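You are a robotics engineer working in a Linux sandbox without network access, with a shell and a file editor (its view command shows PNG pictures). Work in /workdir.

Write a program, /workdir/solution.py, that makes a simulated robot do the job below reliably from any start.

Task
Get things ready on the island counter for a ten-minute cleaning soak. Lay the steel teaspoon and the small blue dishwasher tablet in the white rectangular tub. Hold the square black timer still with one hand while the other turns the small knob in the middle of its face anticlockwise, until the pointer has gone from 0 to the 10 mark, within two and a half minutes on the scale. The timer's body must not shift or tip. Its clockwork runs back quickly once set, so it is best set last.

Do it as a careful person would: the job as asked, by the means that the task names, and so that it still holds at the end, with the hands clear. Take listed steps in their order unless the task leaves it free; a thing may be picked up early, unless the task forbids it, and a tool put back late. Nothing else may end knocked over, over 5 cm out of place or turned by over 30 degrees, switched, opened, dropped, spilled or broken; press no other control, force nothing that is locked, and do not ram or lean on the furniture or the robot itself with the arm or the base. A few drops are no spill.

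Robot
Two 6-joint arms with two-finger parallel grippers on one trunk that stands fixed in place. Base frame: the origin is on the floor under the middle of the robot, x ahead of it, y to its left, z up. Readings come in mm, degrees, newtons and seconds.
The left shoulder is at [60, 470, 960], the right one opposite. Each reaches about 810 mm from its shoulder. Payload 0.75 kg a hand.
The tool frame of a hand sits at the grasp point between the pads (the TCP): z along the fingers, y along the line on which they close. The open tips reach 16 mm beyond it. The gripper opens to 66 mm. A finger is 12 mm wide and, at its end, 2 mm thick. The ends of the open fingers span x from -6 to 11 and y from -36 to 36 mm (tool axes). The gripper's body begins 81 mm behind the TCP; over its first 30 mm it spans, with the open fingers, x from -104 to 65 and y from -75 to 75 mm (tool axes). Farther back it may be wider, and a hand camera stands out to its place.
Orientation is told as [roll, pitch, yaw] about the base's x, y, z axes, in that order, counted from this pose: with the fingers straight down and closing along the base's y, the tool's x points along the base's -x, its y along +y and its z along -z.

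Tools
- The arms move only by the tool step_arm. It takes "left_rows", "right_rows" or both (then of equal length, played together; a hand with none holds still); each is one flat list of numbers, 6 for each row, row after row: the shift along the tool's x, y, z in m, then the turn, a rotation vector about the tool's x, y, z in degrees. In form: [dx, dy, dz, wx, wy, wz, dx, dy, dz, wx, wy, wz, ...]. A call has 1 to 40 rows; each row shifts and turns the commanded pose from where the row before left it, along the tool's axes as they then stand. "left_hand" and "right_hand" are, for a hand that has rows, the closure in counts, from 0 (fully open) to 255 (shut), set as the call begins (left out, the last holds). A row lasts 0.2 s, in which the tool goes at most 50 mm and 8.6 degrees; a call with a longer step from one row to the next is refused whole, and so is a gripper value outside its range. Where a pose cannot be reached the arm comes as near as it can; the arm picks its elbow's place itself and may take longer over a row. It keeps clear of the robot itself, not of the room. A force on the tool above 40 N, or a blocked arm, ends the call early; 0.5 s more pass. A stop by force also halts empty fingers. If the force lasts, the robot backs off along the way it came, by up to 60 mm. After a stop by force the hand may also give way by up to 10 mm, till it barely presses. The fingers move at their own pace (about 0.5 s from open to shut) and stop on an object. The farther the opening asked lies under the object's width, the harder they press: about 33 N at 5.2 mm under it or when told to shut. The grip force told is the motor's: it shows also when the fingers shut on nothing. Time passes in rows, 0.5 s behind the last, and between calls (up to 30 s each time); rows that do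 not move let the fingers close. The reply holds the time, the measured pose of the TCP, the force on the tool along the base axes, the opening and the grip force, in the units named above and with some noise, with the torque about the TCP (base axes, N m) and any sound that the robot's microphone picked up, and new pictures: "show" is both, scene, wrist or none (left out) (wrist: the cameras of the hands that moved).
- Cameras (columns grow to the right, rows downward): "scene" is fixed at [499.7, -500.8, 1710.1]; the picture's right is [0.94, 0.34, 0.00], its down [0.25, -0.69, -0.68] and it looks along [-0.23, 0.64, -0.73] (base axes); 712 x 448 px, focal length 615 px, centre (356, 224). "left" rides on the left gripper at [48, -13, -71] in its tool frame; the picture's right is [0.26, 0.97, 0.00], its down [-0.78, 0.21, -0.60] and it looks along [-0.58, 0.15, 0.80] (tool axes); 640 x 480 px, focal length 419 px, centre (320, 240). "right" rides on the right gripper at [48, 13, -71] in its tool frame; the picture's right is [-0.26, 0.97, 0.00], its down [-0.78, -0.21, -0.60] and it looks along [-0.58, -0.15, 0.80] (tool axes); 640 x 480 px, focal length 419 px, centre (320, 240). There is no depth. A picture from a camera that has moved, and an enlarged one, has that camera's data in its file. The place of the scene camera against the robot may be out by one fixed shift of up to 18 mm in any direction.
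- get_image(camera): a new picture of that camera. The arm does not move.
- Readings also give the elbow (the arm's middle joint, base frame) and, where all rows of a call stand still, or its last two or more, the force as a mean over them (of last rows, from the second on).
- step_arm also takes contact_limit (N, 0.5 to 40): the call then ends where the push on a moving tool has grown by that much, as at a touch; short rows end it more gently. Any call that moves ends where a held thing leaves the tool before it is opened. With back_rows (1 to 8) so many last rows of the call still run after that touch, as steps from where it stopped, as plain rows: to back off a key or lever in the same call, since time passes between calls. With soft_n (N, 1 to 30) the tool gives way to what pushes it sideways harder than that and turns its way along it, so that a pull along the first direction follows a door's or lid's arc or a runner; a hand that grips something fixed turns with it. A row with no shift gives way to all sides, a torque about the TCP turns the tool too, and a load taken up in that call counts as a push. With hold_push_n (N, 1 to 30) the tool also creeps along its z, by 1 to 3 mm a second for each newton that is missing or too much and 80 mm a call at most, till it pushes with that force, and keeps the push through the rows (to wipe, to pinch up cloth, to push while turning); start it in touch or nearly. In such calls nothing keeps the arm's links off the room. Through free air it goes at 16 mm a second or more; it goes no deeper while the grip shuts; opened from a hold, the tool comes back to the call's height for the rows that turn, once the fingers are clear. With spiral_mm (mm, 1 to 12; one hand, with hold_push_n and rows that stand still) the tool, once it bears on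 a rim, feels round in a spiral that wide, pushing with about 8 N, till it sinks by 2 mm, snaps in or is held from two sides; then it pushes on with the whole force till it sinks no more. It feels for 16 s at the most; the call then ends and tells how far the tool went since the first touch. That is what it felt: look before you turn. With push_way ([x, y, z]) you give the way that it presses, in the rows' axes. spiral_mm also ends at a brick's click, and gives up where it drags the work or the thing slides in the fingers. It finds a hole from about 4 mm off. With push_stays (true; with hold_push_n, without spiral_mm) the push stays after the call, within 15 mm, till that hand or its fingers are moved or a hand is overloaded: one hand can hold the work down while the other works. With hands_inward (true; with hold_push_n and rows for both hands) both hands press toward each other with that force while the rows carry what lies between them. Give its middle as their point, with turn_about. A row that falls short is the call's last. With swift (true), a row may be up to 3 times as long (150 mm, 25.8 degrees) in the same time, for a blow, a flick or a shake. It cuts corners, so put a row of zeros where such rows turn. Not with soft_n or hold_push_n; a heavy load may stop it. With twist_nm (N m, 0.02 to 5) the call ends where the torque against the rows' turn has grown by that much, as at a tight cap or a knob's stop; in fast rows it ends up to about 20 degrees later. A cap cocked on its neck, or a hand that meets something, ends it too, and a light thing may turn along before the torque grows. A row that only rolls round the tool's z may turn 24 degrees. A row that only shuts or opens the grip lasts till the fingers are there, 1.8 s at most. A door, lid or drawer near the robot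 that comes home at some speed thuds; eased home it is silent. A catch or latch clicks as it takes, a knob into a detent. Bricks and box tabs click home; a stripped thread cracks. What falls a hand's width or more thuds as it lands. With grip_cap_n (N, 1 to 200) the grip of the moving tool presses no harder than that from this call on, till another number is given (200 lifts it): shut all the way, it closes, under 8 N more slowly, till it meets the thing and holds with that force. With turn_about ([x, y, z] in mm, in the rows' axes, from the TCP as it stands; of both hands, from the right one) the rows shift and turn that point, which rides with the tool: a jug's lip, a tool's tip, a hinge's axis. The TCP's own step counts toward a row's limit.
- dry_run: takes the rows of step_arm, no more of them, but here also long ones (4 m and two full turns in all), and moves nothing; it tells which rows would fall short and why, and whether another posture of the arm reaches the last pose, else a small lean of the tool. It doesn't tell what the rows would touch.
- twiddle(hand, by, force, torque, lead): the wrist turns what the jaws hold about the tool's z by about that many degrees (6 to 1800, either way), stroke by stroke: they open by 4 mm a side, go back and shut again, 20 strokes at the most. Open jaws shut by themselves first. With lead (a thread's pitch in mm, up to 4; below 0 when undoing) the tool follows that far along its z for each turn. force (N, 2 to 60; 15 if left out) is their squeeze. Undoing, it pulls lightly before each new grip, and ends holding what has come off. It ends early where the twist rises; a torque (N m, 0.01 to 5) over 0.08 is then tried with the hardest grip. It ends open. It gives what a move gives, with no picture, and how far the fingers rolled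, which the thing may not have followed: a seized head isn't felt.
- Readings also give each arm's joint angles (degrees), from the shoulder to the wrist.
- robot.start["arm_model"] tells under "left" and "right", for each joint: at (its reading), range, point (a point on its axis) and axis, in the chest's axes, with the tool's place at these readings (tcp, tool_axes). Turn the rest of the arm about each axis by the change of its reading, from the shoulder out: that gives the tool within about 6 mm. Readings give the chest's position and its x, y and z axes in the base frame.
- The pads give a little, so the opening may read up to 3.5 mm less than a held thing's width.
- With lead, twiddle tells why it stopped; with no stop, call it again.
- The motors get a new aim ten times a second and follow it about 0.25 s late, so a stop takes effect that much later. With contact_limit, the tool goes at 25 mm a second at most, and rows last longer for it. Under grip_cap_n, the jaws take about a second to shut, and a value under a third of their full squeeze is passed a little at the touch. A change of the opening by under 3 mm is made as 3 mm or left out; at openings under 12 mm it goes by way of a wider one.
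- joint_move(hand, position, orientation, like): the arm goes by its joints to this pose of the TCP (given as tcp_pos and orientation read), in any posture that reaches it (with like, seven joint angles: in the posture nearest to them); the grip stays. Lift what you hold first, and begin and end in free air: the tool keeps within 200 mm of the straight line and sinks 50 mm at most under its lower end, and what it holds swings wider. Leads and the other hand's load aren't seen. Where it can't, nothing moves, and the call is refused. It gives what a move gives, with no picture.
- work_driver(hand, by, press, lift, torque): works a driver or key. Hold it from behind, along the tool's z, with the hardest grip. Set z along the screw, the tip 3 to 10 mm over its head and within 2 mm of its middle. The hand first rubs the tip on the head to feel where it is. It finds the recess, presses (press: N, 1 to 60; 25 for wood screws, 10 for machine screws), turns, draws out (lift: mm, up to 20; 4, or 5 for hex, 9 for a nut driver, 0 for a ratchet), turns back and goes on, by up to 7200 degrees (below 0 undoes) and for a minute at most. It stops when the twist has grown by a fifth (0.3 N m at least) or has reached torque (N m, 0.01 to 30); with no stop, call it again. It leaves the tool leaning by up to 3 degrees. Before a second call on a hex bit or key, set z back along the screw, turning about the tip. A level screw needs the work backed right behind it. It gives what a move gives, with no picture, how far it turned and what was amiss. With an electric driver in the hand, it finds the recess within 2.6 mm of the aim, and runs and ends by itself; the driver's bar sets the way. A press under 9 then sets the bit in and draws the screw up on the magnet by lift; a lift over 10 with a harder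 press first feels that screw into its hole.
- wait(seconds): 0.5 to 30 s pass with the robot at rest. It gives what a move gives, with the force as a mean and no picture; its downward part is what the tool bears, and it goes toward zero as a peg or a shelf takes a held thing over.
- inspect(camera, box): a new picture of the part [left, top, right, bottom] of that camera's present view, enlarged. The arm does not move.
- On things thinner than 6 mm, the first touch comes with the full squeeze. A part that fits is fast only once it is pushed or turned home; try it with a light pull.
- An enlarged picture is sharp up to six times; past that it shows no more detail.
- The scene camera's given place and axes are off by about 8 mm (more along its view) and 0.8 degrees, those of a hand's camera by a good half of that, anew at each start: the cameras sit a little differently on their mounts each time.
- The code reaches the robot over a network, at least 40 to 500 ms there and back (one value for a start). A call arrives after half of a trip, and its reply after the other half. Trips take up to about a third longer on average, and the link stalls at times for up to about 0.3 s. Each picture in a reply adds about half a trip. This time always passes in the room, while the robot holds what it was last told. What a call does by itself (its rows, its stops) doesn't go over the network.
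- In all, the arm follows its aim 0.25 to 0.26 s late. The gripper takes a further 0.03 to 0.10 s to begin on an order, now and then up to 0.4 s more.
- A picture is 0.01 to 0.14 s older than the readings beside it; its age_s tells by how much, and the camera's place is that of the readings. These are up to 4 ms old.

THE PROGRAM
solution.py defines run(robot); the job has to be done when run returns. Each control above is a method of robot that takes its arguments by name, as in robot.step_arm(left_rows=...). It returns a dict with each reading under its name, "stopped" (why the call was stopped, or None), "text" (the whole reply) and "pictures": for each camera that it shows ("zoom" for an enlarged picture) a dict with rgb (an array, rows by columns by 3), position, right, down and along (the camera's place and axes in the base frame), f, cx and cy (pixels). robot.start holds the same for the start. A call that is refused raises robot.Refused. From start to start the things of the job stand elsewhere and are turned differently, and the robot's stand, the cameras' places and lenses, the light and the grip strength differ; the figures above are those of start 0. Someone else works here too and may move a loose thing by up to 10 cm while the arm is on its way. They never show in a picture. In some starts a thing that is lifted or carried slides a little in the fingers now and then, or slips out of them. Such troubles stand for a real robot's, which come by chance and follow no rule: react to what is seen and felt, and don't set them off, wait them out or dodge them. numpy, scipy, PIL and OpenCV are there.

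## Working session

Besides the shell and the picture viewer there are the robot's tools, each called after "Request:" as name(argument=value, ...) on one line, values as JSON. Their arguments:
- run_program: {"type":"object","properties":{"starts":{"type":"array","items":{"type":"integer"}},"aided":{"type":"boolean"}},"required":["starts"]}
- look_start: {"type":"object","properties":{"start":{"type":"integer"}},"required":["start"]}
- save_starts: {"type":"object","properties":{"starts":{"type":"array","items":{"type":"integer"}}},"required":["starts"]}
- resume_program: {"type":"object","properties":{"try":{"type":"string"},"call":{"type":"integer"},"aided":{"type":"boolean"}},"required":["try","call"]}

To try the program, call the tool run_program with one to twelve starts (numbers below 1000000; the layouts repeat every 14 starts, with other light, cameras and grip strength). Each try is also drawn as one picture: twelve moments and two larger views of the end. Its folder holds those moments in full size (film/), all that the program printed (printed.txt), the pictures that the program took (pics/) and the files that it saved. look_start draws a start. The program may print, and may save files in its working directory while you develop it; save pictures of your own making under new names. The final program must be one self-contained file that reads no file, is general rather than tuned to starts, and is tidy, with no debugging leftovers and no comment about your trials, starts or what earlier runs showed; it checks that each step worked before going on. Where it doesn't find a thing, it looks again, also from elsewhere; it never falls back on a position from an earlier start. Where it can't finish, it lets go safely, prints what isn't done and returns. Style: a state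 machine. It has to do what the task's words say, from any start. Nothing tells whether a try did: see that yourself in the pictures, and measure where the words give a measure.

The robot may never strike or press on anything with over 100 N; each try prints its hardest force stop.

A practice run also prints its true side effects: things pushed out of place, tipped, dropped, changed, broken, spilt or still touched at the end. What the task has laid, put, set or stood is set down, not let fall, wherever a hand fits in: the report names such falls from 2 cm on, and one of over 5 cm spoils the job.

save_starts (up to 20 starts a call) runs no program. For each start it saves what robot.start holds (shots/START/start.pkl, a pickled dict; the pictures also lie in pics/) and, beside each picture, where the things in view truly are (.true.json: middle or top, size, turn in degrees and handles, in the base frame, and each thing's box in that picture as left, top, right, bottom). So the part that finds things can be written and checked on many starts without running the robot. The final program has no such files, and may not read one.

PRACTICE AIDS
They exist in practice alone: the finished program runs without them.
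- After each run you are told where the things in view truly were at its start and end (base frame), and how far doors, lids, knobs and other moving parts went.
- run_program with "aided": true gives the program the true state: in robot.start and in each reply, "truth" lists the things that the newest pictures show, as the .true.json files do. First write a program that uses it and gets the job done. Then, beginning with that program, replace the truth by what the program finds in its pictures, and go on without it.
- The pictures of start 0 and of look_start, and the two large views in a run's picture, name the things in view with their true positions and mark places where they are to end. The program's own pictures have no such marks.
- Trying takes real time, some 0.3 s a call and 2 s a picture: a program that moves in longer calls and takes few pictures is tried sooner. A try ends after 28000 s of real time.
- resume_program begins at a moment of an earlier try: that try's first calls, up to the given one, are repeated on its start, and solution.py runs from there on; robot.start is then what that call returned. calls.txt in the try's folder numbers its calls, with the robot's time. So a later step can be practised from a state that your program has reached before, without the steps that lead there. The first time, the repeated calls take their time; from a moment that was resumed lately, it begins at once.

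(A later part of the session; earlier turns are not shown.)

```bash
cd /workdir && cat src/p5_plan.py
```

```text
# ------------------------------------------------------------------------------------ planning

JOINT_LOW = np.array([-100, -50, 24, -168, 10, -168])
JOINT_HIGH = np.array([110, 66, 150, 168, 120, 168])
INFEASIBLE = 100.0  # plans that cost this much or more are not carried out
FAR = 40.0  # gaps wider than this are all the same to a plan


def box_cloud(low, high, pitch, radius):
    axes = [np.linspace(a, b, 1 + int(np.ceil((b - a) / pitch))) for a, b in zip(low, high)]
    grid = np.stack(np.meshgrid(*axes), -1).reshape(-1, 3)
    grid = grid[((grid == low) | (grid == high)).any(1)]
    return np.column_stack([grid, np.full(len(grid), radius)])


def hand_cloud(hand, opening):
    """The gripper, its camera and the wrist as balls (x, y, z, radius) in the tool's frame."""
    fingers = []
    for z in np.linspace(FINGER_TIP, -70, 11):
        back = np.interp(-z, [-FINGER_TIP, 52, 58, 76], [-3, -28, -20, -19])
        front = np.interp(-z, [-FINGER_TIP, 38, 50, 58, 76], [7, 18, 27, 22, 19])
        inner = opening / 2 + np.interp(-z, [-FINGER_TIP, 56], [0, 7])
        outer = opening / 2 + np.interp(-z, [-FINGER_TIP, 35, 50], [2, 25, 28])
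        fingers += [[x, side * y, z, np.interp(-z, [0, 60], [0, 2])] for side in (-1, 1)
                    for x, y in ((back, inner), (front, inner), (back, outer), ((back + front) / 2, outer), (front, outer))]
    y = -14 * SIDE[hand]
    return np.vstack([fingers, box_cloud([-15, -70, -96], [12, 70, -78], 18, 7),
                      box_cloud([30, y - 8, -92], [61, y + 8, -76], 16, 6),
                      box_cloud([-98, -16, -130], [-30, 16, -102], 23, 12),
                      [[0, 0, z, 44] for z in (-135, -165, -200)]])


def link_balls(hand, joints, tool):
    """The upper arm and the forearm as balls."""
    elbow, wrist = elbow_place(hand, joints), tool[..., :3, 3] - HAND * tool[..., :3, 2]
    centres = [SHOULDER[hand] + (elbow - SHOULDER[hand]) * part for part in (0.6, 0.75, 0.9, 1)]
    centres += [elbow + (wrist - elbow) * part for part in np.arange(1, 8) / 8]
    centres = np.stack(centres, -2)
    return np.concatenate([centres, np.full(centres.shape[:-1] + (1,), 45.0)], -1)


def moved_cloud(pose, cloud):
    centres = carry(pose, cloud[:, :3])
    return np.concatenate([centres, np.broadcast_to(cloud[:, 3:], centres.shape[:-1] + (1,))], -1)


def arm_cloud(hand, joints, tool, cloud):
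    return np.concatenate([moved_cloud(tool, cloud), link_balls(hand, joints, tool)], -2)


def box_gap(points, half, corner=0.0):
    """Distance to a box about the origin; below zero inside."""
    beyond = np.abs(points) - half + corner
    return length(np.maximum(beyond, 0)) + np.minimum(beyond.max(-1), 0) - corner


def prism_gap(across, along):
    return np.hypot(np.maximum(across, 0), np.maximum(along, 0)) + np.minimum(np.maximum(across, along), 0)


def timer_gap(points):
    x, y, z = carry(undo(DIAL), points).T
    body = prism_gap(box_gap(np.column_stack([x, y]), 98, TIMER_CORNER), np.abs(points[:, 0]) - DIAL[0, 3])
    knob = prism_gap(np.hypot(x, y) - KNOB_RADIUS, np.abs(z) - KNOB_FRONT)
    return np.minimum(np.minimum(body, knob), box_gap(points - [-25, 0, 0], [15, 80, 12]))


def tub_gap(points):
    wall = np.abs(box_gap(points[:, :2], TUB[:2] / 2, TUB_CORNER) + TUB_WALL / 2) - TUB_WALL / 2
    return prism_gap(wall, points[:, 2] - TUB[2])


def spoon_gap(points):
    return np.minimum(box_gap(points, [69, 6, 11]), box_gap(points - [46, 0, 0], [23, 15, 11], 6))


def tablet_gap(points):
    return box_gap(points, TABLET * [0.5, 0.5, 1])


GAPS = {"timer": (timer_gap, 110, 196), "tub": (tub_gap, 116, 68),  # with radius and height
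        "spoon": (spoon_gap, 70, 16), "tablet": (tablet_gap, 23, 20)}
BODIES = {"spoon": np.array([[x, side * w, z - 1, 1] for x, w, z in SPOON for side in (-1, 1)] + [[45, 0, 1, 1]]),
          "tablet": box_cloud(TABLET * [-0.5, -0.5, 0], TABLET * [0.5, 0.5, 1], 18, 0),
          "tub": box_cloud([-93, -63, 2], [93, 63, 65], 22, 2)}


def shortfall(value, wanted):
    return np.maximum(wanted - value, 0)


def gap_cost(gap, wanted=10.0, least=4.0):
    return shortfall(gap, wanted) ** 2 / wanted + 30 * shortfall(gap, least)


def posture_cost(joints):
    """The cost of sequences of postures (..., k, 6): stretched, singular or beyond a limit."""
    beyond = (shortfall(joints, JOINT_LOW) + shortfall(JOINT_HIGH, joints)).sum(-1)
    block = np.maximum(np.cos(np.radians(joints[..., 5] - 180)), 0) ** 0.25  # the motor block faces the forearm
    beyond += shortfall(JOINT_HIGH[4] - 28 * block, joints[..., 4])
    cost = (shortfall(joints[..., 2], 50) ** 2 / 50 + shortfall(joints[..., 4], 30) ** 2 / 50
            + (shortfall(140, np.abs(joints[..., [3, 5]])) ** 2).sum(-1) / 400 + (joints[..., 3] / 120) ** 2
            + 20 * beyond)
    return cost.max(-1) + 2 * INFEASIBLE * (np.abs(np.diff(joints, axis=-2)) > 70).any((-1, -2))


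def evolve(cheap_cost, dear_cost, low, high, rng, seed=None, size=60, rounds=60):
    """Differential evolution; the dear part of the cost is reckoned only where it can matter."""
    low, high = np.asarray(low, float), np.asarray(high, float)
    pool = rng.uniform(low, high, (60 * size, len(low)))
    if seed is not None:
        near = seed + (high - low) * rng.normal(size=(2 * size, len(low))) * np.linspace(0, 0.08, 2 * size)[:, None]
        pool = np.vstack([np.clip(near, low, high), pool[:10 * size]])
    costs = cheap_cost(pool)
    chosen = np.argsort(costs)[:6 * size]
    pool, costs = pool[chosen], costs[chosen] + dear_cost(pool[chosen])
    chosen = np.argsort(costs)[:size]
    pool, costs = pool[chosen], costs[chosen]
    for _ in range(rounds):
        if costs.min() < 0.5:
            break
        leaders = pool[rng.choice(np.argsort(costs)[:size // 5], size)]
        pull, stir = rng.uniform(0, 1, (2, size, 1))
        trials = pool + (pull > 0.5) * (leaders - pool) + stir ** 2 * (rng.permutation(pool) - rng.permutation(pool))
        trials = np.clip(np.where(rng.random(pool.shape) < 0.85, trials, pool), low, high)
        trial_costs = cheap_cost(trials)
        hopeful = trial_costs < costs
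        if hopeful.any():
            trial_costs[hopeful] += dear_cost(trials[hopeful])
        better = trial_costs < costs
        pool[better], costs[better] = trials[better], trial_costs[better]
    return pool[costs.argmin()], costs.min()


# A leg is a short motion near a thing: tool poses, the fingers' opening, the things that the hand need
# not keep clear of meanwhile, and the points that its camera should see from the first pose.
Leg = namedtuple("Leg", "poses opening ignored watched", defaults=((), None))
# A family of motions: motion(planner, *choices) gives their legs and what speaks against them.
Family = namedtuple("Family", "motion low high")
Plan = namedtuple("Plan", "cost hand legs family choice")


class Planner:
    """Plans one arm's motions among the things and some balls that stand for the other arm."""

    def __init__(self, belief, hand, balls, rng):
        self.belief, self.hand, self.balls, self.rng = belief, hand, balls, rng
        self.tree = cKDTree(balls[:, :3])

    def thing_gaps(self, cloud, ignored=()):
        """The least gap between clouds of balls (..., n, 4) and the things."""
        balls = cloud.reshape(-1, 4)
        gaps, lows = np.full(len(balls), FAR), balls[:, 2] - balls[:, 3] - COUNTER
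        for name in set(self.belief.rest) - set(ignored):
            gap, radius, height = GAPS[name]
            pose = self.belief.pose(name)
            near = np.flatnonzero(lows < height + FAR)
            near = near[length(balls[near, :2] - pose[:2, 3]) < radius + FAR + balls[near, 3]]
            gaps[near] = np.minimum(gaps[near], gap(carry(undo(pose), balls[near, :3])) - balls[near, 3])
        return gaps.reshape(cloud.shape[:-1]).min(-1)

    def gaps(self, joints, tool, cloud, ignored=()):
        """The arm's least gaps: to the things and the counter, and to the other arm."""
        balls = arm_cloud(self.hand, joints, tool, cloud)
        heights = balls[..., 2] - balls[..., 3] - COUNTER
        heights[..., :len(cloud)] += np.interp(cloud[:, 2], [-30, 5], [0, 12])  # the tips may touch down
        room = np.minimum(heights, balls[..., 0] - balls[..., 3] + 100).min(-1)
        some = np.concatenate([balls[..., :-14:3, :], balls[..., -14:, :]], -2)
        distance, nearest = self.tree.query(some[..., :3], distance_upper_bound=FAR + 90)
        apart = (distance - some[..., 3] - np.r_[self.balls[:, 3], 0][nearest]).min(-1)
        return np.minimum(room, self.thing_gaps(balls, ignored)), np.minimum(apart, FAR)

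    def framing_cost(self, leg):
        """How far the watched points lie outside the part of the picture above the fingers."""
        seen = carry(undo(leg.poses[:, 0] @ self.belief.mount(self.hand)), leg.watched)
        across, down = np.moveaxis(seen[..., :2] / np.maximum(seen[..., 2:], 5), -1, 0)
        outside = shortfall(0.55, np.abs(across)) + shortfall(down, -0.4) + shortfall(0.15, down)
        return np.minimum(100 * outside.mean(-1), 30)

    def hiding_cost(self, leg):
        """How deep the lines of sight to the watched points cut through other things."""
        eye = (leg.poses[:, 0] @ self.belief.mount(self.hand))[:, None, None, :3, 3]
        rays = leg.watched[:, :, None] + (eye - leg.watched[:, :, None]) * np.linspace(0.1, 0.9, 17)[:, None]
        gaps = self.thing_gaps(np.concatenate([rays, 0 * rays[..., :1]], -1), leg.ignored)
        return np.minimum(shortfall(gaps, 6) ** 2, 30).mean(-1)

    def best(self, family, seed=None, **effort):
        def cheap_cost(choices):
            legs, cost = family.motion(self, *choices.T)
            for leg in legs:
                cost = cost + posture_cost(self.belief.joints(self.hand, leg.poses))
                cost = cost + (0 if leg.watched is None else self.framing_cost(leg))
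            return cost

        def dear_cost(choices):
            cost = 0
            for leg in family.motion(self, *choices.T)[0]:
                room, apart = self.gaps(self.belief.joints(self.hand, leg.poses), leg.poses,
                                        hand_cloud(self.hand, leg.opening), leg.ignored)
                cost = cost + gap_cost(room.min(-1)) + gap_cost(apart.min(-1), 35, 18) / 3
                cost = cost + (0 if leg.watched is None else self.hiding_cost(leg))
            return cost

        if effort.get("rounds") == 0:
            choice, cost = seed, (cheap_cost(seed[None]) + dear_cost(seed[None]))[0]
        else:
            choice, cost = evolve(cheap_cost, dear_cost, family.low, family.high, self.rng, seed, **effort)
        legs = [leg._replace(poses=leg.poses[0]) for leg in family.motion(self, *choice[:, None])[0]]
        return Plan(cost, self.hand, legs, family, choice)

    def revised(self, plan):
        """The same plan for what is known now; if that has made it worse, a better one near it."""
        same = self.best(plan.family, plan.choice, rounds=0)
        if same.cost < plan.cost + 5:
            return same._replace(cost=min(same.cost, plan.cost))
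        return self.best(plan.family, plan.choice)

    def swept(self, plan):
        """The balls that this arm passes through in a plan."""
        return np.vstack([arm_cloud(self.hand, self.belief.joints(self.hand, leg.poses), leg.poses,
                                    hand_cloud(self.hand, leg.opening)).reshape(-1, 4) for leg in plan.legs])

    def route(self, start, goal, cloud, ignored=(), low=False):
        """A way through free air from posture to posture, as a list of postures; None if there is none."""
        parts = np.linspace(0, 1, 11)[1:, None]
        ends = np.array([start, goal])
        end_tools = self.belief.tool(self.hand, ends)
        end_gaps = np.minimum(*self.gaps(ends, end_tools, cloud, ignored))

        def ways(choices):
            vias = start + (goal - start) * np.array([[1 / 3], [2 / 3]]) + choices.reshape(-1, 2, 6)
            corners = np.concatenate([np.broadcast_to(start, vias[:, :1].shape), vias,
                                      np.broadcast_to(goal, vias[:, :1].shape)], 1)
            return (corners[:, :-1, None] + np.diff(corners, axis=1)[:, :, None] * parts).reshape(len(vias), -1, 6)

        def cheap_cost(choices):
            joints = ways(choices)
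            places = forward(self.hand, joints)[..., :3, 3]
            beyond = (shortfall(joints, np.minimum(JOINT_LOW, ends.min(0)))
                      + shortfall(np.maximum(JOINT_HIGH, ends.max(0)), joints)).sum(-1).max(-1)
            detour = length(np.diff(places, axis=1)).sum(1) - length(places[:, -1] - places[:, 0])
            return (20 * beyond + (choices ** 2).sum(1) / 1500 + detour / 100
                    + low * shortfall(end_tools[:, 2, 3].max(), places[..., 2]).mean(1) / 15)

        def dear_cost(choices):
            joints = ways(choices)
            tools = self.belief.tool(self.hand, joints)
            room, apart = self.gaps(joints, tools, cloud, ignored)
            gone = length(tools[..., None, :3, 3] - end_tools[:, :3, 3]) + length(joints[..., None, :] - ends)
            wanted = np.minimum((end_gaps + 0.25 * gone).min(-1), 30)
            gaps = np.minimum(room, apart)
            return (shortfall(gaps, wanted) ** 2 / 10 + 20 * shortfall(gaps, 0.6 * wanted - 1)).max(-1)

        choice = np.zeros(12)
        cost = dear_cost(choice[None])[0]
        for room in ((25, 20, 25, 30, 30, 20), (50, 40, 50, 60, 50, 40), (60, 50, 60, 90, 60, 60)):
            if cost > (2 if not choice.any() else 25):
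                reach = np.tile(room, 2)
                choice, cost = evolve(cheap_cost, dear_cost, -reach, reach, self.rng, choice, size=30, rounds=30)
        return ways(choice[None])[0] if cost < INFEASIBLE else None


# ------------------------------------------------------------------------- families of motions

def bearing(hand, points):
    """The horizontal direction from a shoulder to some points."""
    away = points - SHOULDER[hand]
    return np.degrees(np.arctan2(away[..., 1], away[..., 0]))


def grasp(name, along, quarter, pitch, roll):
    """In a small thing's frame: the tool's pose, the point that it pinches, and its yaw."""
    if name == "spoon":
        point, tips, yaw = shift(along, 0, np.interp(along, SPOON[:, 0], SPOON[:, 2]) - 1), 0.5, quarter // 2 * 180
    else:
        point, tips, yaw = shift(0 * along, 0, 10), 2.0, quarter // 1 * 90
    depth = (point[:, 2, 3] - tips - 5 * np.abs(np.sin(np.radians(pitch)))) / np.cos(np.radians(pitch))
    tool = point @ spin("z", yaw) @ spin("x", roll) @ spin("y", pitch) @ POINTING_DOWN
    return tool @ shift(-2, 0, depth - FINGER_TIP), point, yaw


def lowering(hand, pose, point, lean, tilt, height):
    """Poses from above down to `pose`; higher up they lean towards the shoulder about `point`."""
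    way, parts = unit((SHOULDER[hand] - point) * [1, 1, 0]), np.array([1, 0.7, 0.35, 0])[:, None, None]
    turns = turn_matrix((np.cross(Z, way) * tilt[:, None] * parts).reshape(-1, 3)).reshape(4, -1, 3, 3)
    raised = frame(turns, point + (Z + way * lean[:, None]) * height * parts) @ frame(origin=-point)
    return np.swapaxes(raised @ pose, 0, 1)


def in_tub(planner, a, b):
    """A site to set things down at: a point of the tub's floor, and what speaks against it."""
    return carry(planner.belief.pose("tub"), np.column_stack([70 * a, 42 * b, TUB_WALL + 0 * a])), 0


def transferring(name, site, with_pick=True, grip=None):
    """Pick a small thing up and set it down at a site; `grip` is the grasp if that is settled."""
    most_roll, openings = (12, (30, 16)) if name == "spoon" else (5, (52, 43))

    def motion(planner, along, quarter, pitch, roll, pick_lean, pick_tilt, a, b, heading, tip_x, tip_y, fall, lean, tilt):
        hand, (tool, point, yaw) = planner.hand, grasp(name, along, quarter, pitch, roll)
        floor, cost = site(planner, a, b)
        laid = point @ spin("z", bearing(hand, floor) + heading) @ spin("x", tip_x) @ spin("y", tip_y)
        laid = laid @ spin("z", -yaw) @ undo(point)
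        lowest = np.minimum((carry(laid, BODIES[name][:, :3])[..., 2] - BODIES[name][:, 3]).min(-1),
                            carry(laid @ tool, hand_cloud(hand, openings[1])[:10, :3])[..., 2].min(-1))
        drop = fall - lowest
        laid = frame(origin=floor + Z * drop[:, None]) @ laid
        put = lowering(hand, laid, (laid @ point)[:, :3, 3], lean, tilt, 85)
        legs = [Leg(put @ tool[:, None], openings[1], [name])]
        cost = (cost + gap_cost(planner.thing_gaps(moved_cloud(put, BODIES[name]), [name]).min(-1))
                + (pitch / 35) ** 2 + (roll / most_roll) ** 2 + ((along - 2) / 12) ** 2 + (drop / 5) ** 2
                + (tip_x ** 2 + tip_y ** 2) / 15 ** 2 + (pick_tilt ** 2 + tilt ** 2) / 30 ** 2
                + (pick_lean ** 2 + lean ** 2) / 2 + (name == "tablet") * (quarter // 1 % 2) * 1.5)
        if with_pick:
            start = planner.belief.pose(name)
            pinched = (start @ point)[:, :3, 3]
            pick = lowering(hand, start, pinched, pick_lean, pick_tilt, 70)
            legs.insert(0, Leg(pick @ tool[:, None], openings[0], [name], pinched[:, None]))
            cost = cost + gap_cost(planner.thing_gaps(moved_cloud(pick[:, :2], BODIES[name]), [name]).min(-1), 6, 0)
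        return legs, cost

    low = np.array([-18, 0, -55, -most_roll, -0.8, -15, -1, -1, -200, -25, -25, 0, 0, 0], float)
    high = np.array([12, 3.99, 55, most_roll, 1.2, 25, 1, 1, 200, 25, 25, 40, 1, 25], float)
    if grip is not None:
        low[:4] = high[:4] = grip
    return Family(motion, low, high)


def timer_between(poses):
    """The stretch of the tool's y that the timer fills between the pads; `poses` are in the dial's frame."""
    pads = carry(poses, np.array([[x, 0, z] for x in (-3, 7) for z in np.linspace(FINGER_TIP, -15, 14)]))
    way, bevel = poses[:, None, :3, 1], 3.9
    ends = [(face - pads[..., 2]) / way[..., 2] for face in (-bevel, bevel - TIMER_DEPTH)]
    first, last = (box_gap((pads + way * end[..., None])[..., :2], 98 - bevel, TIMER_CORNER - bevel) for end in ends)
    crossing = ends[0] + (ends[1] - ends[0]) * first / (first - last + 1e-9)
    ends = np.array([np.where(first < 0, ends[0], crossing), np.where(last < 0, ends[1], crossing)])
    inside = (first < 0) | (last < 0)
    return (np.where(inside, ends, 99).min((0, 2)) - bevel, np.where(inside, ends, -99).max((0, 2)) + bevel,
            np.maximum(first.min(1), last.min(1)))


def holding():
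    """Pinch the timer's rim from both faces."""
    def motion(planner, around, skew, tilt, flip, lean):
        turn, dial = np.radians(around), planner.belief.pose("timer") @ DIAL
        radius = 98 / (np.abs(np.cos(turn)) ** 6.5 + np.abs(np.sin(turn)) ** 6.5) ** (1 / 6.5) - 12 - 20 * np.abs(np.tan(np.radians(tilt)))
        grip = (spin("z", around) @ shift(0, radius, -DIAL[0, 3]) @ spin("z", skew) @ spin("x", 90 + tilt)
                @ spin("z", flip // 1 * 180) @ shift(-2, 0, 8 - FINGER_TIP))
        low, high, overlap = timer_between(grip)
        poses = (dial @ grip @ shift(y=(low + high) / 2))[:, None] @ shift(z=[-70, -40, -20, 0])
        poses[:, 0, :3, 3] += lean[:, None] * unit(SHOULDER[planner.hand] - poses[:, 0, :3, 3])
        cost = (skew / 30) ** 2 + (tilt / 6) ** 2 + np.cos(turn) + 1 + (lean / 30) ** 2 + 5 * shortfall(-4, overlap)
        return [Leg(poses, FULL_OPENING)], cost

    return Family(motion, [-125, -55, -28, 0, 0], [125, 55, 28, 1.99, 45])


def turning(sweep):
    """Pinch the knob across its axis and swing the hand about that axis."""
    def motion(planner, around, slant):
        grip = spin("z", around) @ shift(z=14.5) @ spin("y", slant) @ POINTING_DOWN @ shift(-2, 0, 8 - FINGER_TIP)
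        back = unit(Z - 1.5 * grip[:, :3, 2]) * 60
        away = [frame(origin=back * part) @ grip for part in (1, 0.5)]
        swing = [spin("z", sweep * part) @ grip for part in np.linspace(0, 1, 5)]
        poses = np.stack(away + swing + [spin("z", sweep) @ pose for pose in away[::-1]], 1)
        sight = unit((away[0] @ camera_mount(planner.hand))[:, :3, 3])[:, 2]
        return [Leg(planner.belief.pose("timer") @ DIAL @ poses, 46)], (slant / 40) ** 2 + 20 * shortfall(sight, 0.45)

    return Family(motion, [-200, -78], [200, 78])


def viewing(points, distance, ignored=(), tried=()):
    """Look at some points from about this distance, and from elsewhere than the places tried."""
    def motion(planner, azimuth, slope, away, roll, pan, tilt):
        middle = points.mean(0)
        camera = (frame(origin=middle) @ spin("z", bearing(planner.hand, middle) + azimuth) @ spin("y", 180 - slope)
                  @ shift(z=-away * distance) @ spin("z", roll - azimuth - 90) @ spin("y", pan) @ spin("x", tilt))
        tool = camera @ undo(planner.belief.mount(planner.hand))
        cost = (slope / 35) ** 2 + ((away - 1) / 0.25) ** 2 + ((pan ** 2 + tilt ** 2) / 20 ** 2)
        cost = cost + shortfall(tool[:, 2, 3], COUNTER + 110) / 2
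        for place in tried:
            cost = cost + shortfall(length(camera[:, :3, 3] - place), 0.6 * distance) / 5
        return [Leg(tool[:, None], FULL_OPENING, ignored, np.broadcast_to(points, (len(tool),) + points.shape))], cost

    return Family(motion, [-180, 0, 0.7, -200, -25, -20], [180, 60, 1.8, 200, 25, 15])
```

```bash
cd /workdir && cat src/p6_arms.py src/p7_skills.py src/p8_job.py
```

```text
# ---------------------------------------------------------------------------------------- arms

class Halted(Exception):
    """A motion could not be made, or ended early."""


def sag_and_play(hand, joints):
    """A joint comes to rest within a band about its command: the band's middle and half its width."""
    nudged = joints[..., None, :] + np.vstack([np.zeros(6), np.eye(6)])
    hand_middle = carry(forward(hand, nudged), np.array([[-8, 0, -135]]))[..., 0, 2]
    energy = 9.81e-3 * (0.83 * elbow_place(hand, nudged)[..., 2] + 1.28 * hand_middle)
    torque = (energy[..., :1] - energy[..., 1:]) / np.radians(1)
    return ([0, 0.3, -0.9, 0, -0.15, 0] + torque * [0, 0.145, 0.33, 0.42, 0.65, 0.6],
            [0.14, 0.4, 0.33, 0.18, 0.2, 0.19] + np.abs(torque) * [0, 0.1, 0, 0, 0, 0])


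def stride(poses):
    """The lengths of the steps between tool poses, with turns counted as 5.5 mm a degree."""
    steps = undo(poses[:-1]) @ poses[1:]
    return np.maximum(length(steps[:, :3, 3]), 5.5 * length(turn_vector(steps)))


class Arms:
    """Moves the arms along lists of postures, making up for the sag and the play of their joints."""

    def __init__(self, robot):
        self.robot, self.reading = robot, robot.start
        self.command = {hand: forward(hand, self.joints(hand)) for hand in SIDE}
        self.bias = {hand: np.zeros((3, 6)) for hand in SIDE}  # for joints that go down, stand, or go up

    def joints(self, hand):
        return np.delete(np.array(self.reading[f"{hand}_joint angles"], float), 2)

    def opening(self, hand):
        return float(self.reading[f"{hand}_opening"])

    def centred(self, hand, joints):
        """The command that holds a posture without straining against the joints' friction."""
        return forward(hand, joints - sag_and_play(hand, joints)[0] + self.bias[hand][[0, 2]].mean(0))

    def anchor(self, hand):
        """Give an absolute command, so that the rows that follow start from a known pose."""
        joints = self.joints(hand)
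        pose = self.centred(hand, joints)
        angles = Rotation.from_matrix((pose @ POINTING_DOWN)[:3, :3]).as_euler("xyz", degrees=True)
        try:
            self.reading = self.robot.joint_move(hand=hand, position=pose[:3, 3].tolist(), orientation=angles.tolist(),
                                                 like=np.insert(joints, 2, 0).tolist())
        except self.robot.Refused:
            return
        self.command[hand] = forward(hand, self.joints(hand)) if self.reading["stopped"] else pose

    def send(self, aims, **options):
        """Play lists of commanded poses, one list for each hand that moves."""
        count = max(len(poses) for poses in aims.values())
        aims = {hand: list(poses) + [poses[-1]] * (count - len(poses)) for hand, poses in aims.items()}
        for first in range(0, count, 40):
            rows = {}
            for hand, poses in aims.items():
                part = np.array([self.command[hand]] + poses[first:first + 40])
                steps = undo(part[:-1]) @ part[1:]
                rows[f"{hand}_rows"] = np.hstack([steps[:, :3, 3] / 1000, turn_vector(steps)]).ravel().tolist()
            try:
                self.reading = self.robot.step_arm(**rows, **options)
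            except self.robot.Refused as refusal:
                raise Halted(str(refusal)) from refusal
            for hand, poses in aims.items():
                stopped = self.reading["stopped"]
                self.command[hand] = forward(hand, self.joints(hand)) if stopped else poses[:first + 40][-1]
            if self.reading["stopped"]:
                raise Halted(self.reading["stopped"])

    def aims(self, hand, postures, pace):
        """Commanded poses that take an arm through some postures, and the way that each joint goes last."""
        postures = np.vstack([self.joints(hand), postures])
        postures = np.vstack([postures[:1], *(np.linspace(a, b, 7)[1:] for a, b in zip(postures, postures[1:]))])
        strides = np.maximum(stride(forward(hand, postures)), 4 * np.abs(np.diff(postures, axis=0)).max(1))
        gone = np.r_[0, np.cumsum(strides + 1e-6)]
        count = int(np.ceil(gone[-1] / pace)) + 1
        speeds = np.minimum(np.minimum(np.arange(1, count + 1) / 2, np.arange(count, 0, -1) / 3), 1)
        marks = np.r_[0, np.cumsum(speeds)] / speeds.sum() * gone[-1]
        rows = np.column_stack([np.interp(marks, gone, angles) for angles in postures.T])
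        ways = np.zeros((count + 1, 6))
        for k, step in enumerate(np.diff(rows, axis=0)):
            ways[k + 1] = np.clip(ways[k] + step / 0.06, -1, 1)
        middle, half = sag_and_play(hand, rows)
        bias = self.bias[hand][np.round(ways).astype(int) + 1, np.arange(6)]
        poses = forward(hand, rows - middle + half * ways + bias)[1:]
        poses = np.array([self.command[hand], *poses, poses[-1], poses[-1], self.centred(hand, rows[-1])])
        aims = [blend(a, b, np.linspace(0, 1, 2 + int(size / 46))[1:])
                for a, b, size in zip(poses, poses[1:], stride(poses))]
        return np.concatenate(aims), np.round(ways[-1]).astype(int)

    def follow(self, paths, pace=36, free=True, **options):
        """Go through postures at `pace` mm a row. In free air, what is missed at the end is learnt from."""
        planned = {hand: self.aims(hand, postures, pace) for hand, postures in paths.items()}
        self.send({hand: aims for hand, (aims, _) in planned.items()}, **options)
        for hand, (_, ways) in planned.items():
            missed = paths[hand][-1] - self.joints(hand)
            if free and np.abs(missed).max() > 6:
                raise Halted(f"the {hand} arm fell short")
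            if free:
                self.bias[hand][ways + 1, np.arange(6)] += 0.6 * np.clip(missed, -0.5, 0.5) * (ways != 0)
                self.bias[hand] = np.clip(self.bias[hand], -0.8, 0.8)

    def grip(self, hand, opening, force=200.0):
        """Move the fingers, and return the opening that they come to."""
        counts = round(255 * (1 - opening / FULL_OPENING))
        self.send({hand: [self.command[hand]]}, grip_cap_n=force, **{f"{hand}_hand": counts})
        return self.opening(hand)

    def picture(self, hand):
        self.send({hand: [self.command[hand]]}, show="wrist")
        return View(hand, self.reading["pictures"][hand], self.joints(hand), self.opening(hand))


# -------------------------------------------------------------------------------------- skills

PARK = np.array([10.0, -5, 45, 0, 100, 0])
SURVEY = np.array([[40.0, -15, 65, -34, 113, -93], [21, -15, 82, 59, 51, 127],
                   [46, 10, 41, 12, 57, 135], [55, -9, 52, -7, 73, 147]])  # high postures that overlook the counter


class Worker:
    """Arms and eyes together: motions told in true poses, and looking."""

    def __init__(self, robot):
        self.arms, self.eyes = Arms(robot), Eyes()
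        self.rng = np.random.default_rng(0)
        self.load = {hand: np.zeros((0, 4)) for hand in SIDE}  # what each hand holds, as balls in its tool frame

    @property
    def belief(self):
        return self.eyes.belief

    def tool(self, hand):
        return self.belief.tool(hand, self.arms.joints(hand))

    def cloud(self, hand):
        return np.vstack([self.load[hand], hand_cloud(hand, self.arms.opening(hand))])

    def balls(self, hand, joints=None):
        joints = self.arms.joints(hand) if joints is None else joints
        return arm_cloud(hand, joints, self.belief.tool(hand, joints), self.cloud(hand))

    def planner(self, hand, balls=None, belief=None):
        """A planner for this arm; unless other balls are given, the other arm is taken to be parked."""
        return Planner(belief or self.belief, hand, self.balls(OTHER[hand], PARK) if balls is None else balls, self.rng)

    def travel(self, hand, joints, **options):
        """Go to a posture through free air."""
        planner = self.planner(hand, self.balls(OTHER[hand]))
        way = planner.route(self.arms.joints(hand), joints, self.cloud(hand), low=len(self.load[hand]) > 0)
        if way is None:
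            raise Halted(f"no free way for the {hand} arm")
        self.arms.follow({hand: way}, **options)

    def reach(self, hand, pose, **options):
        self.travel(hand, self.belief.joints(hand, pose), **options)

    def park(self, hand):
        if np.abs(self.arms.joints(hand) - PARK).max() > 3:
            self.travel(hand, PARK)

    def postures(self, hand, poses):
        """Postures on the straight lines from the tool through some poses."""
        poses = [self.tool(hand), *poses]
        return self.belief.joints(hand, np.concatenate([blend(a, b, [0.25, 0.5, 0.75, 1]) for a, b in zip(poses, poses[1:])]))

    def glide(self, hand, poses, pace=14, **options):
        self.arms.follow({hand: self.postures(hand, poses)}, pace, **options)

    def settle(self, hand, pose, tolerance, **options):
        """Correct the tool's place till it is within a tolerance along each of its axes; tells whether it is."""
        for _ in range(5):
            if (np.abs((undo(pose) @ self.tool(hand))[:3, 3]) <= tolerance).all():
                return True
            self.glide(hand, [pose], **options)
        return False

    def view(self, hand):
        view, other = self.arms.picture(hand), OTHER[hand]
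        links, gripper = self.balls(other)[-11:], moved_cloud(self.tool(other), self.cloud(other))
        corners = np.vstack([np.eye(3), -np.eye(3)]) * 1.3
        view.blockers = [(part[:, None, :3] + part[:, None, 3:] * corners).reshape(-1, 3)
                         for part in (links[:4], links[3:], gripper[:-103], gripper[-103:], moved_cloud(self.tool(hand), self.load[hand]))]
        return view

    def look(self, hand):
        """Take a picture and check the known things against it; returns those that it shows."""
        return self.eyes.review(self.view(hand))

    def survey(self, hand):
        """Pictures of the whole counter."""
        self.park(OTHER[hand])
        views = []
        for joints in SURVEY:
            self.travel(hand, joints)
            views.append(self.view(hand))
        return views

    def peer(self, points, distance, ignored=(), tried=()):
        """Take whichever hand can do so best to a good view of some points, and return that view."""
        plans = []
        for hand in sorted(SIDE, key=lambda h: length(self.tool(h)[:3, 3] - points.mean(0))):
            if not plans or plans[0].cost > 6:
                plans.append(self.planner(hand).best(viewing(points, distance, ignored, tried), size=40, rounds=25))
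        plan = min(plans, key=lambda p: p.cost)
        if plan.cost >= INFEASIBLE:
            raise Halted("no view of that place")
        self.park(OTHER[plan.hand])
        self.reach(plan.hand, plan.legs[0].poses[0], **{f"{plan.hand}_hand": 0})
        return self.view(plan.hand)


# ----------------------------------------------------------------------------------------- job

SWEEP = 66.0


class Job(Worker):
    """The state machine: each state is a method that does one step, checks it, and returns the next state."""

    def __init__(self, robot):
        super().__init__(robot)
        self.todo = ["spoon", "tablet", "timer"]
        self.plan = self.hold = None

    def run(self):
        state = self.unfold
        while state:
            print(f"{self.arms.reading['time_s']:6.1f} s  {state.__name__}")
            state = state()

    def unfold(self):
        self.arms.follow({hand: np.array([self.arms.joints(hand) + [0, -12, 0, 0, -8, 0], PARK]) for hand in SIDE}, free=False)
        for hand in SIDE:
            self.arms.anchor(hand)
        return self.take_stock

    def take_stock(self):
        views = {hand: self.survey(hand) for hand in ("right", "left")}
        for hand in SIDE:
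            self.eyes.calibrate_mount(views[hand])
        views = [views[hand][k] for k in (3, 2, 1, 0) for hand in SIDE]
        self.eyes.discover(views, "tub")
        for view in views:
            self.belief.move_on(view)
            self.eyes.follow(view, "tub", 50)
        for name in ("timer", "tablet", "spoon"):
            self.eyes.locate(views, name)
        return self.choose

    def choose(self):
        if not self.todo:
            return None
        return self.plan_timer if self.todo[0] == "timer" else self.plan_transfer

    def plan_transfer(self):
        name = self.todo[0]
        self.site = in_tub
        self.plan = self.planner("left").best(transferring(name, in_tub), size=100, rounds=120)
        print(self.plan.cost, self.plan.choice.round(1))
        if self.plan.cost >= INFEASIBLE:
            self.todo.pop(0)
            return self.choose
        return self.approach

    def approach(self):
        name, hand = self.todo[0], self.plan.hand
        self.park(OTHER[hand])
        self.reach(hand, self.plan.legs[0].poses[0], **{f"{hand}_hand": 0})
        before = self.belief.place(name)
        self.belief.loosen(name, 2)
        seen = self.look(hand)
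        print(seen, (self.belief.place(name) - before).round(1))
        if name not in seen:
            return None
        if length(self.belief.place(name) - before) > 10:
            return self.plan_transfer
        self.plan = self.planner(hand).revised(self.plan)
        return self.pick

    def pick(self):
        name, hand, leg = self.todo[0], self.plan.hand, self.plan.legs[0]
        self.arms.grip(hand, leg.opening)
        self.glide(hand, leg.poses[1:], free=False)
        print("miss", (self.tool(hand)[:3, 3] - leg.poses[-1][:3, 3]).round(1))
        self.settle(hand, leg.poses[-1], 2, free=False)
        print("miss", (self.tool(hand)[:3, 3] - leg.poses[-1][:3, 3]).round(1))
        print("grip", self.arms.grip(hand, 0, 14))
        self.load[hand] = moved_cloud(undo(leg.poses[-1]) @ self.belief.pose(name), BODIES[name])
        del self.belief.rest[name]
        self.glide(hand, leg.poses[-2::-1])
        print("lifted", self.arms.opening(hand))
        self.plan = self.plan._replace(family=transferring(name, self.site, False, self.plan.choice[:4]))
        self.plan = self.planner(hand).revised(self.plan)
        return self.carry_over

    def carry_over(self):
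        hand = self.plan.hand
        self.reach(hand, self.plan.legs[0].poses[0], pace=25)
        before = self.belief.place("tub")
        print(self.look(hand), (self.belief.place("tub") - before).round(1), self.arms.opening(hand))
        self.plan = self.planner(hand).revised(self.plan)
        return self.lay

    def lay(self):
        name, hand, leg = self.todo[0], self.plan.hand, self.plan.legs[0]
        self.glide(hand, leg.poses, free=False)
        print("miss", (self.tool(hand)[:3, 3] - leg.poses[-1][:3, 3]).round(1))
        self.arms.grip(hand, leg.opening)
        self.load[hand] = self.load[hand][:0]
        self.glide(hand, leg.poses[-2::-1])
        return self.inspect

    def inspect(self):
        name = self.todo[0]
        floor = carry(self.belief.pose("tub"), np.array([[x, y, TUB_WALL] for x in (-50, 50) for y in (-25, 25)]))
        view = self.peer(floor, 230)
        print(self.eyes.review(view))
        place = self.belief.place("tub")[:2]
        print("in tub", self.eyes.locate([view], name, place - 90, place + 90, TUB_WALL), self.belief.place(name).round(1))
        self.todo.pop(0)
        return self.choose

    def plan_timer(self):
        options = []
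        for strokes in (1, 2):
            for hand in SIDE:
                planner = self.planner(hand)
                turn = planner.best(turning(SWEEP / strokes), rounds=25)
                if turn.cost < INFEASIBLE:
                    hold = self.planner(OTHER[hand], planner.swept(turn)).best(holding(), rounds=30)
                    options.append((turn.cost + hold.cost + 15 * (strokes - 1), turn, hold, strokes))
            if options and min(option[0] for option in options) < 15:
                break
        cost, self.plan, self.hold, self.strokes = min(options, key=lambda option: option[0])
        print(cost, self.plan.hand, self.plan.choice.round(1), self.hold.choice.round(1), self.strokes)
        return self.hold_timer

    def hold_timer(self):
        hand = self.hold.hand
        self.park(OTHER[hand])
        for plan in (self.hold, self.plan):
            self.reach(plan.hand, plan.legs[0].poses[0], **{f"{plan.hand}_hand": 0})
            before = self.belief.place("timer")
            print(self.look(plan.hand), (self.belief.place("timer") - before).round(1))
        self.hold = self.planner(hand, self.planner(OTHER[hand]).swept(self.plan)).revised(self.hold)
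        poses = self.hold.legs[0].poses
        self.glide(hand, poses[1:])
        print("miss", (undo(poses[-1]) @ self.tool(hand))[:3, 3].round(1))
        print(self.settle(hand, poses[-1], [3, 0.7, 3]), (undo(poses[-1]) @ self.tool(hand))[:3, 3].round(1))
        print("grip", self.arms.grip(hand, 0, 10))
        return self.turn_knob

    def turn_knob(self):
        hand = self.plan.hand
        for stroke in range(self.strokes):
            before = self.belief.place("timer")
            print(self.look(hand), (self.belief.place("timer") - before).round(1))
            self.plan = self.planner(hand).revised(self.plan)
            poses = self.plan.legs[0].poses
            self.arms.grip(hand, self.plan.legs[0].opening)
            self.glide(hand, poses[1:3])
            print("miss", (undo(poses[2]) @ self.tool(hand))[:3, 3].round(1))
            print(self.settle(hand, poses[2], [1.5, 1, 1.5]), (undo(poses[2]) @ self.tool(hand))[:3, 3].round(1))
            print("grip", self.arms.grip(hand, 0, 12))
            self.glide(hand, poses[3:7], 22, free=False)
            print("miss", (undo(poses[6]) @ self.tool(hand))[:3, 3].round(1), turn_vector(undo(poses[6]) @ self.tool(hand)).round(1), self.arms.opening(hand))
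            self.arms.grip(hand, self.plan.legs[0].opening)
            self.glide(hand, poses[7:], 20)
            self.look(hand)
            if stroke + 1 < self.strokes:
                self.glide(hand, poses[:1], 25)
        return self.let_go

    def let_go(self):
        hand = self.hold.hand
        self.arms.grip(hand, FULL_OPENING)
        self.glide(hand, self.hold.legs[0].poses[-2::-1], 20)
        self.look(self.plan.hand)
        return None


def run(robot):
    Job(robot).run()
```

```bash
cd /workdir && cat dev/lib.py dev/t2.py dev/wrap.py dev/show.py; cat my/src_v1/p4_eyes.py | sed -n 30,140p; ls runs
```

```text
import glob,pickle,sys,time
def source(parts='p*'): return ''.join(open(f).read() for f in sorted(glob.glob(f'/workdir/src/{parts}.py')))
import os
exec(compile(source(os.environ.get('PARTS','p*')),'all.py','exec'))
open('/workdir/dev/all.py','w').write(source())
np.set_printoptions(precision=1, suppress=True, linewidth=200)
from lay import poses as _poses
def truth(s):
    t=_poses(s); x,y,a=t['timer']; t['timer']=(x-23*np.cos(np.radians(a)),y-23*np.sin(np.radians(a)),a); return {k:np.array(v,float) for k,v in t.items()}
def load(s): return pickle.load(open(sorted(glob.glob(f'/workdir/runs/*_start{s}/log.pkl'))[-1],'rb'))
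def qread(r,h): return np.delete(np.array(r[h+'_joint angles'],float),2)
def survey(s):
    return [View(t[5:],r['pictures'][t[5:]],qread(r,t[5:]),66.) for t,_,r in pickle.load(open(sorted(glob.glob(f'/workdir/runs/*_start{s}/log.pkl'))[0],'rb')) if t.startswith('view_') and r['pictures']]
def draw(im,dbg,k=1):
    px,n,m,f,noise=dbg[:5]
    for p,mm,ff,nn in zip(px,m,f,noise):
        cv2.circle(im,(int(p[0]*k*16),int(p[1]*k*16)),20,(0,255,0) if ff and abs(mm)<1.2*nn else (0,0,255),-1,cv2.LINE_AA,4)
def bgr(v): return np.ascontiguousarray(v.rgb[:,:,::-1].astype(np.uint8))
def sheet(ims,cols=4,w=480,name='p'):
    ims=[cv2.resize(i,(w,w*3//4),interpolation=cv2.INTER_AREA) for i in ims]
    while len(ims)%cols: ims.append(ims[0]*0)
    cv2.imwrite(f'/workdir/my/{name}.png',np.vstack([np.hstack(ims[k:k+cols]) for k in range(0,len(ims),cols)]))
def runlog(tag):
    d=sorted(glob.glob(f'/workdir/runs/{tag}'))[-1] if '_' in str(tag) else sorted(glob.glob(f'/workdir/runs/*_start{tag}'))[-1]
    log,marks=pickle.load(open(d+'/log.pkl','rb')); out=[]
    for k,h,bd,bl in marks:
        r=log[k][2]; v=View(h,r['pictures'][h],qread(r,h),r[h+'_opening']); v.blockers=bl; v.call=k; v.time=r['time_s']
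        b=Belief(); b.__dict__.update(bd); b.shape={n:SHAPES[n][bd.get('shape',{}).get(n,0)] for n in b.rest}; v.before=b; out.append(v)
    return log,out
def overlay(v,b,names=None):
    im=bgr(v); E=Eyes(); E.belief=b
    for n in names or b.rest:
        if n not in b.rest: continue
        P=undo(b.camera(v))@b.pose(n); pts=carry(P,outline(b.shape[n].edges,P)[0]); ok=v.shows(E.mask(v,n,b.rest[n]),pts)
        for p in v.pixels(pts[ok]): cv2.circle(im,(int(p[0]*16),int(p[1]*16)),20,(0,255,0),-1,cv2.LINE_AA,4)
    cv2.putText(im,f'{v.hand[0]} {v.call} {v.time}',(5,25),0,0.8,(0,255,255),2)
    return im
def probes(v,b,n,im=None,reach=2):
    im=bgr(v) if im is None else im; E=Eyes(); E.belief=b
    P=undo(b.camera(v))@b.pose(n); pts,nr,lk=outline(b.shape[n].edges,P); pts=carry(P,pts); ok=v.shows(E.mask(v,n,b.rest[n]),pts)
    if ok.sum()<2: return im
    pts,nr,lk=pts[ok],nr[ok],lk[ok]; px=v.pixels(pts); noise=np.hypot(.7,.3*v.focal/pts[:,2])
    off,found=edge_offsets(v,b.shape[n].contrast,v.signal(b.shape[n].channel),px,nr,lk,reach*np.median(noise)/.7)
    for p,o,f,nn,d in zip(px,off,found,noise,nr):
        c=(0,255,0) if f and abs(o)<np.hypot(.75,2*np.sqrt(nn**2-.49)) else (0,200,255) if f else (0,0,255)
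        cv2.circle(im,(int(p[0]*16),int(p[1]*16)),24,c,-1,cv2.LINE_AA,4)
    return im
from lib import *
from multiprocessing import Pool
cv2.setNumThreads(1)
def one(tag):
    out=[];t=time.time(); s=int(tag.split('start')[-1])
    V=survey(s) if 140<=s<154 else runlog(tag)[1][:8]
    E=Eyes(); tr=truth(s)
    views={h:[v for v in V if v.hand==h] for h in SIDE}
    for h in SIDE: E.calibrate_mount(views[h])
    V=[views[hand][k] for k in (3, 2, 1, 0) for hand in SIDE]
    out.append(E.calibrate_arms(V))
    for name in ('tablet','spoon'): E.locate(V,name,*WORK_AREA)
    for name in SHAPES:
        e=E.belief.place(name)-tr[name]; e[2]=wrap(e[2],SHAPES[name][0].symmetry); out.append(f'{name} {e if name in E.belief.shape else None}')
    out.append(''.join(str(sum(E.belief.fit(v,n,E.mask(v,n)).good for v in V if v.hand==h)) for h in SIDE for n in E.belief.shape))
    out.append([None if a is None else round(a,1) for a in [E.pointer(v) for v in V]])
    o=E.counter_outline(V); v=views['left'][3]; im=overlay(v,E.belief)
    px=v.pixels(carry(undo(E.belief.camera(v)),np.column_stack([o,np.full(len(o),COUNTER)])))
    cv2.polylines(im,[px.astype(np.int32)],True,(0,0,255),2)
    pickle.dump((o,{n:E.belief.place(n) for n in SHAPES}),open(f'/tmp/outline{s%14}.pkl','wb'))
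    return f'{tag} {time.time()-t:.0f}s '+' '.join(map(str,out)),im
View.call=View.time=0
with Pool(2) as p:
    ims=[]
    for o,im in p.imap(one,sys.argv[1:] or [str(k) for k in range(140,154)]): print(o); ims.append(im)
sheet(ims,5,384)


# ---- dev only
import pickle as _pickle, time as _time, traceback as _tb
np.set_printoptions(precision=1, suppress=True, linewidth=200)
class _Proxy:
    def __init__(s, r): s._r=r; s.log=[('start',{},r.start)]; s.start=r.start; s.Refused=r.Refused; s.marks=[]
    def __getattr__(s,n):
        f=getattr(s._r,n)
        def g(**k):
            try: out=f(**k)
            except s.Refused as e: s.log.append((n,k,str(e))); print('REFUSED',n,e); raise
            s.log.append((n,k,out))
            if out.get('stopped'): print('STOPPED',len(s.log)-1,out['stopped'])
            return out
        return g
_view0=Worker.view
def _view(self,hand):
    v=_view0(self,hand); self.arms.robot.marks.append((len(self.arms.robot.log)-1,hand,self.belief.copy(),v.blockers)); return v
Worker.view=_view
_run=run
def run(robot):
    p=_Proxy(robot); t=_time.process_time()
    try: _run(p)
    except Exception: print(_tb.format_exc()); raise
    finally:
        print('cpu',round(_time.process_time()-t),'calls',len(p.log))
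        _pickle.dump((p.log,[(k,h,{**b.__dict__,'shape':{n:[x is sh for x in SHAPES[n]].index(True) for n,sh in b.shape.items()}},bl) for k,h,b,bl in p.marks]),open('log.pkl','wb'))
from lib import *
log,V=runlog(sys.argv[1]); a=sys.argv[2:]
idx=[int(x) for x in a] if a else range(8,len(V))
ims=[overlay(V[k],V[min(k+1,len(V)-1)].before if (k%len(V))+1<len(V) and k!=-1 else V[k].before) for k in idx]
sheet(ims,cols=min(4,len(ims)),w=480 if len(ims)>2 else 640)
print(len(V),[v.call for v in V])
        for guess in guesses:
            trial = copy.deepcopy(self.belief)
            trial.state[SLOTS[view.hand][MOUNT][:3]] = guess
            fits.append(trial.fit(view, "fingers", mask))
        best = max(fits, key=lambda fit: fit.hits)
        self.belief = best.belief

    def mask(self, view, name, rest=None):
        """The part of a picture in which nothing that is known hides this thing."""
        belief = self.belief
        camera = belief.camera(view)
        solids = [carry(undo(belief.mount(view.hand)), finger) for finger in finger_solids(view.opening)]
        solids += [carry(undo(camera), blocker) for blocker in view.blockers]
        inside = (belief.rest.get(name, 0) if rest is None else rest) > 0

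        def distance(thing):
            return length(belief.place(thing)[:2] - camera[:2, 3]) if thing in belief.rest else np.inf

        for other, hull in HULLS.items():
            if other != name and other in belief.rest and (name not in HULLS or distance(other) < distance(name)):
                parts = TUB_WALLS if other == "tub" and inside else [hull]
                solids += [carry(undo(camera) @ belief.pose(other), part) for part in parts]
        return view.free_of(solids)

    def guesses(self, views, name, low, high, rest=0.0):
        scorers = []
        for view in views:
            camera = self.belief.camera(view)
            zoom = min(1.0, 1.3 * (camera[2, 3] - COUNTER) / view.focal)
            scorers.append((EdgeMatcher(view, name, EDGES[name], self.mask(view, name, rest), zoom), undo(camera)))

        def score(places, slack):
            poses = lying(places, rest)
            return sum(matcher.score(back @ poses, slack) for matcher, back in scorers)

        return best_guesses(score, low, high, GRID[name], self.rng)

    def discover(self, views, name):
        """Seek a large thing all over the counter, picture by picture, and take the clearest sight."""
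        best = None
        for view in views:
            mask = self.mask(view, name)
            for guess in self.guesses([view], name, [*WORK_AREA[0], 0], [*WORK_AREA[1], SYMMETRY[name] - 10]):
                trial = copy.deepcopy(self.belief)
                trial.move_on(view)
                trial.assume(name, guess)
                fit = trial.fit(view, name, mask)
                if fit.good and (best is None or fit.merit > best[0].merit):
                    best = fit, guess
            if best and best[0].merit > 30:
                break
        if best:
            self.belief.assume(name, best[0].belief.place(name), spread=40)
        return best is not None

    def follow(self, view, name, slack=0):
        """Fit a thing where it is believed to be, or up to `slack` mm from there."""
        belief, mask = self.belief, self.mask(view, name)
        fit = belief.fit(view, name, mask)
        if slack and not fit.good and fit.probes > 20:
            room = np.array([slack, slack, 10])
            guesses = self.guesses([view], name, belief.place(name) - room, belief.place(name) + room)
            fit = max((belief.fit(view, name, mask, guess) for guess in guesses), key=lambda f: f.merit)
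        if fit.good:
            self.belief = fit.belief
        return fit

    def locate(self, views, name, low=None, high=None, rest=0.0, least=2):
        """Seek a thing in all the pictures at once; keep the place that they agree on best."""
        if low is None:
            low, high = WORK_AREA
        guesses = self.guesses(views, name, [*low, 0], [*high, SYMMETRY[name] - GRID[name][2]], rest)
        if SYMMETRY[name] == 360:
            guesses += [guesses[0] + [0, 0, 180]]
        before, best = self.belief, (least, self.belief)
        for guess in guesses:
            self.belief, merits = copy.deepcopy(before), []
            self.belief.assume(name, guess, rest)
            for view in views:
                self.belief.move_on(view)
                fit = self.follow(view, name)
                merits.append(fit.merit if fit.good else min(0, 0.3 * fit.merit))
            best = max(best, (sum(merits), self.belief), key=lambda entry: entry[0])
        self.belief = best[1]
        return best[0] > least

    def review(self, view):
        """Check the known things against a new picture, and seek those that are gone close by.

        Returns the things that the picture shows."""
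        self.belief.move_on(view)
        seen, gone = set(), []
        for name in [name for name in EDGES if name in self.belief.rest]:
            self.belief.loosen(name, 0.5)
            fit = self.follow(view, name)
            if fit.good:
                seen.add(name)
            elif fit.probes >= 30 and not self.belief.rest[name]:
                gone.append(name)
        for name in gone:
            place = self.belief.place(name)[:2]
            if self.locate([view], name, place - MOVED, place + MOVED, least=6):
                seen.add(name)
        return seen
002_start4
003_start11
004_start13
004_start2
004_start5
004_start7
005_start19
005_start33
005_start5
006_start0
006_start4
007_start5
009_start140
009_start141
009_start142
009_start143
009_start144
009_start145
009_start146
010_start147
010_start148
010_start149
010_start150
010_start151
010_start152
010_start153
011_start141
011_start143
011_start146
012_start2
013_start0
013_start1
013_start3
013_start4
013_start5
013_start7
```

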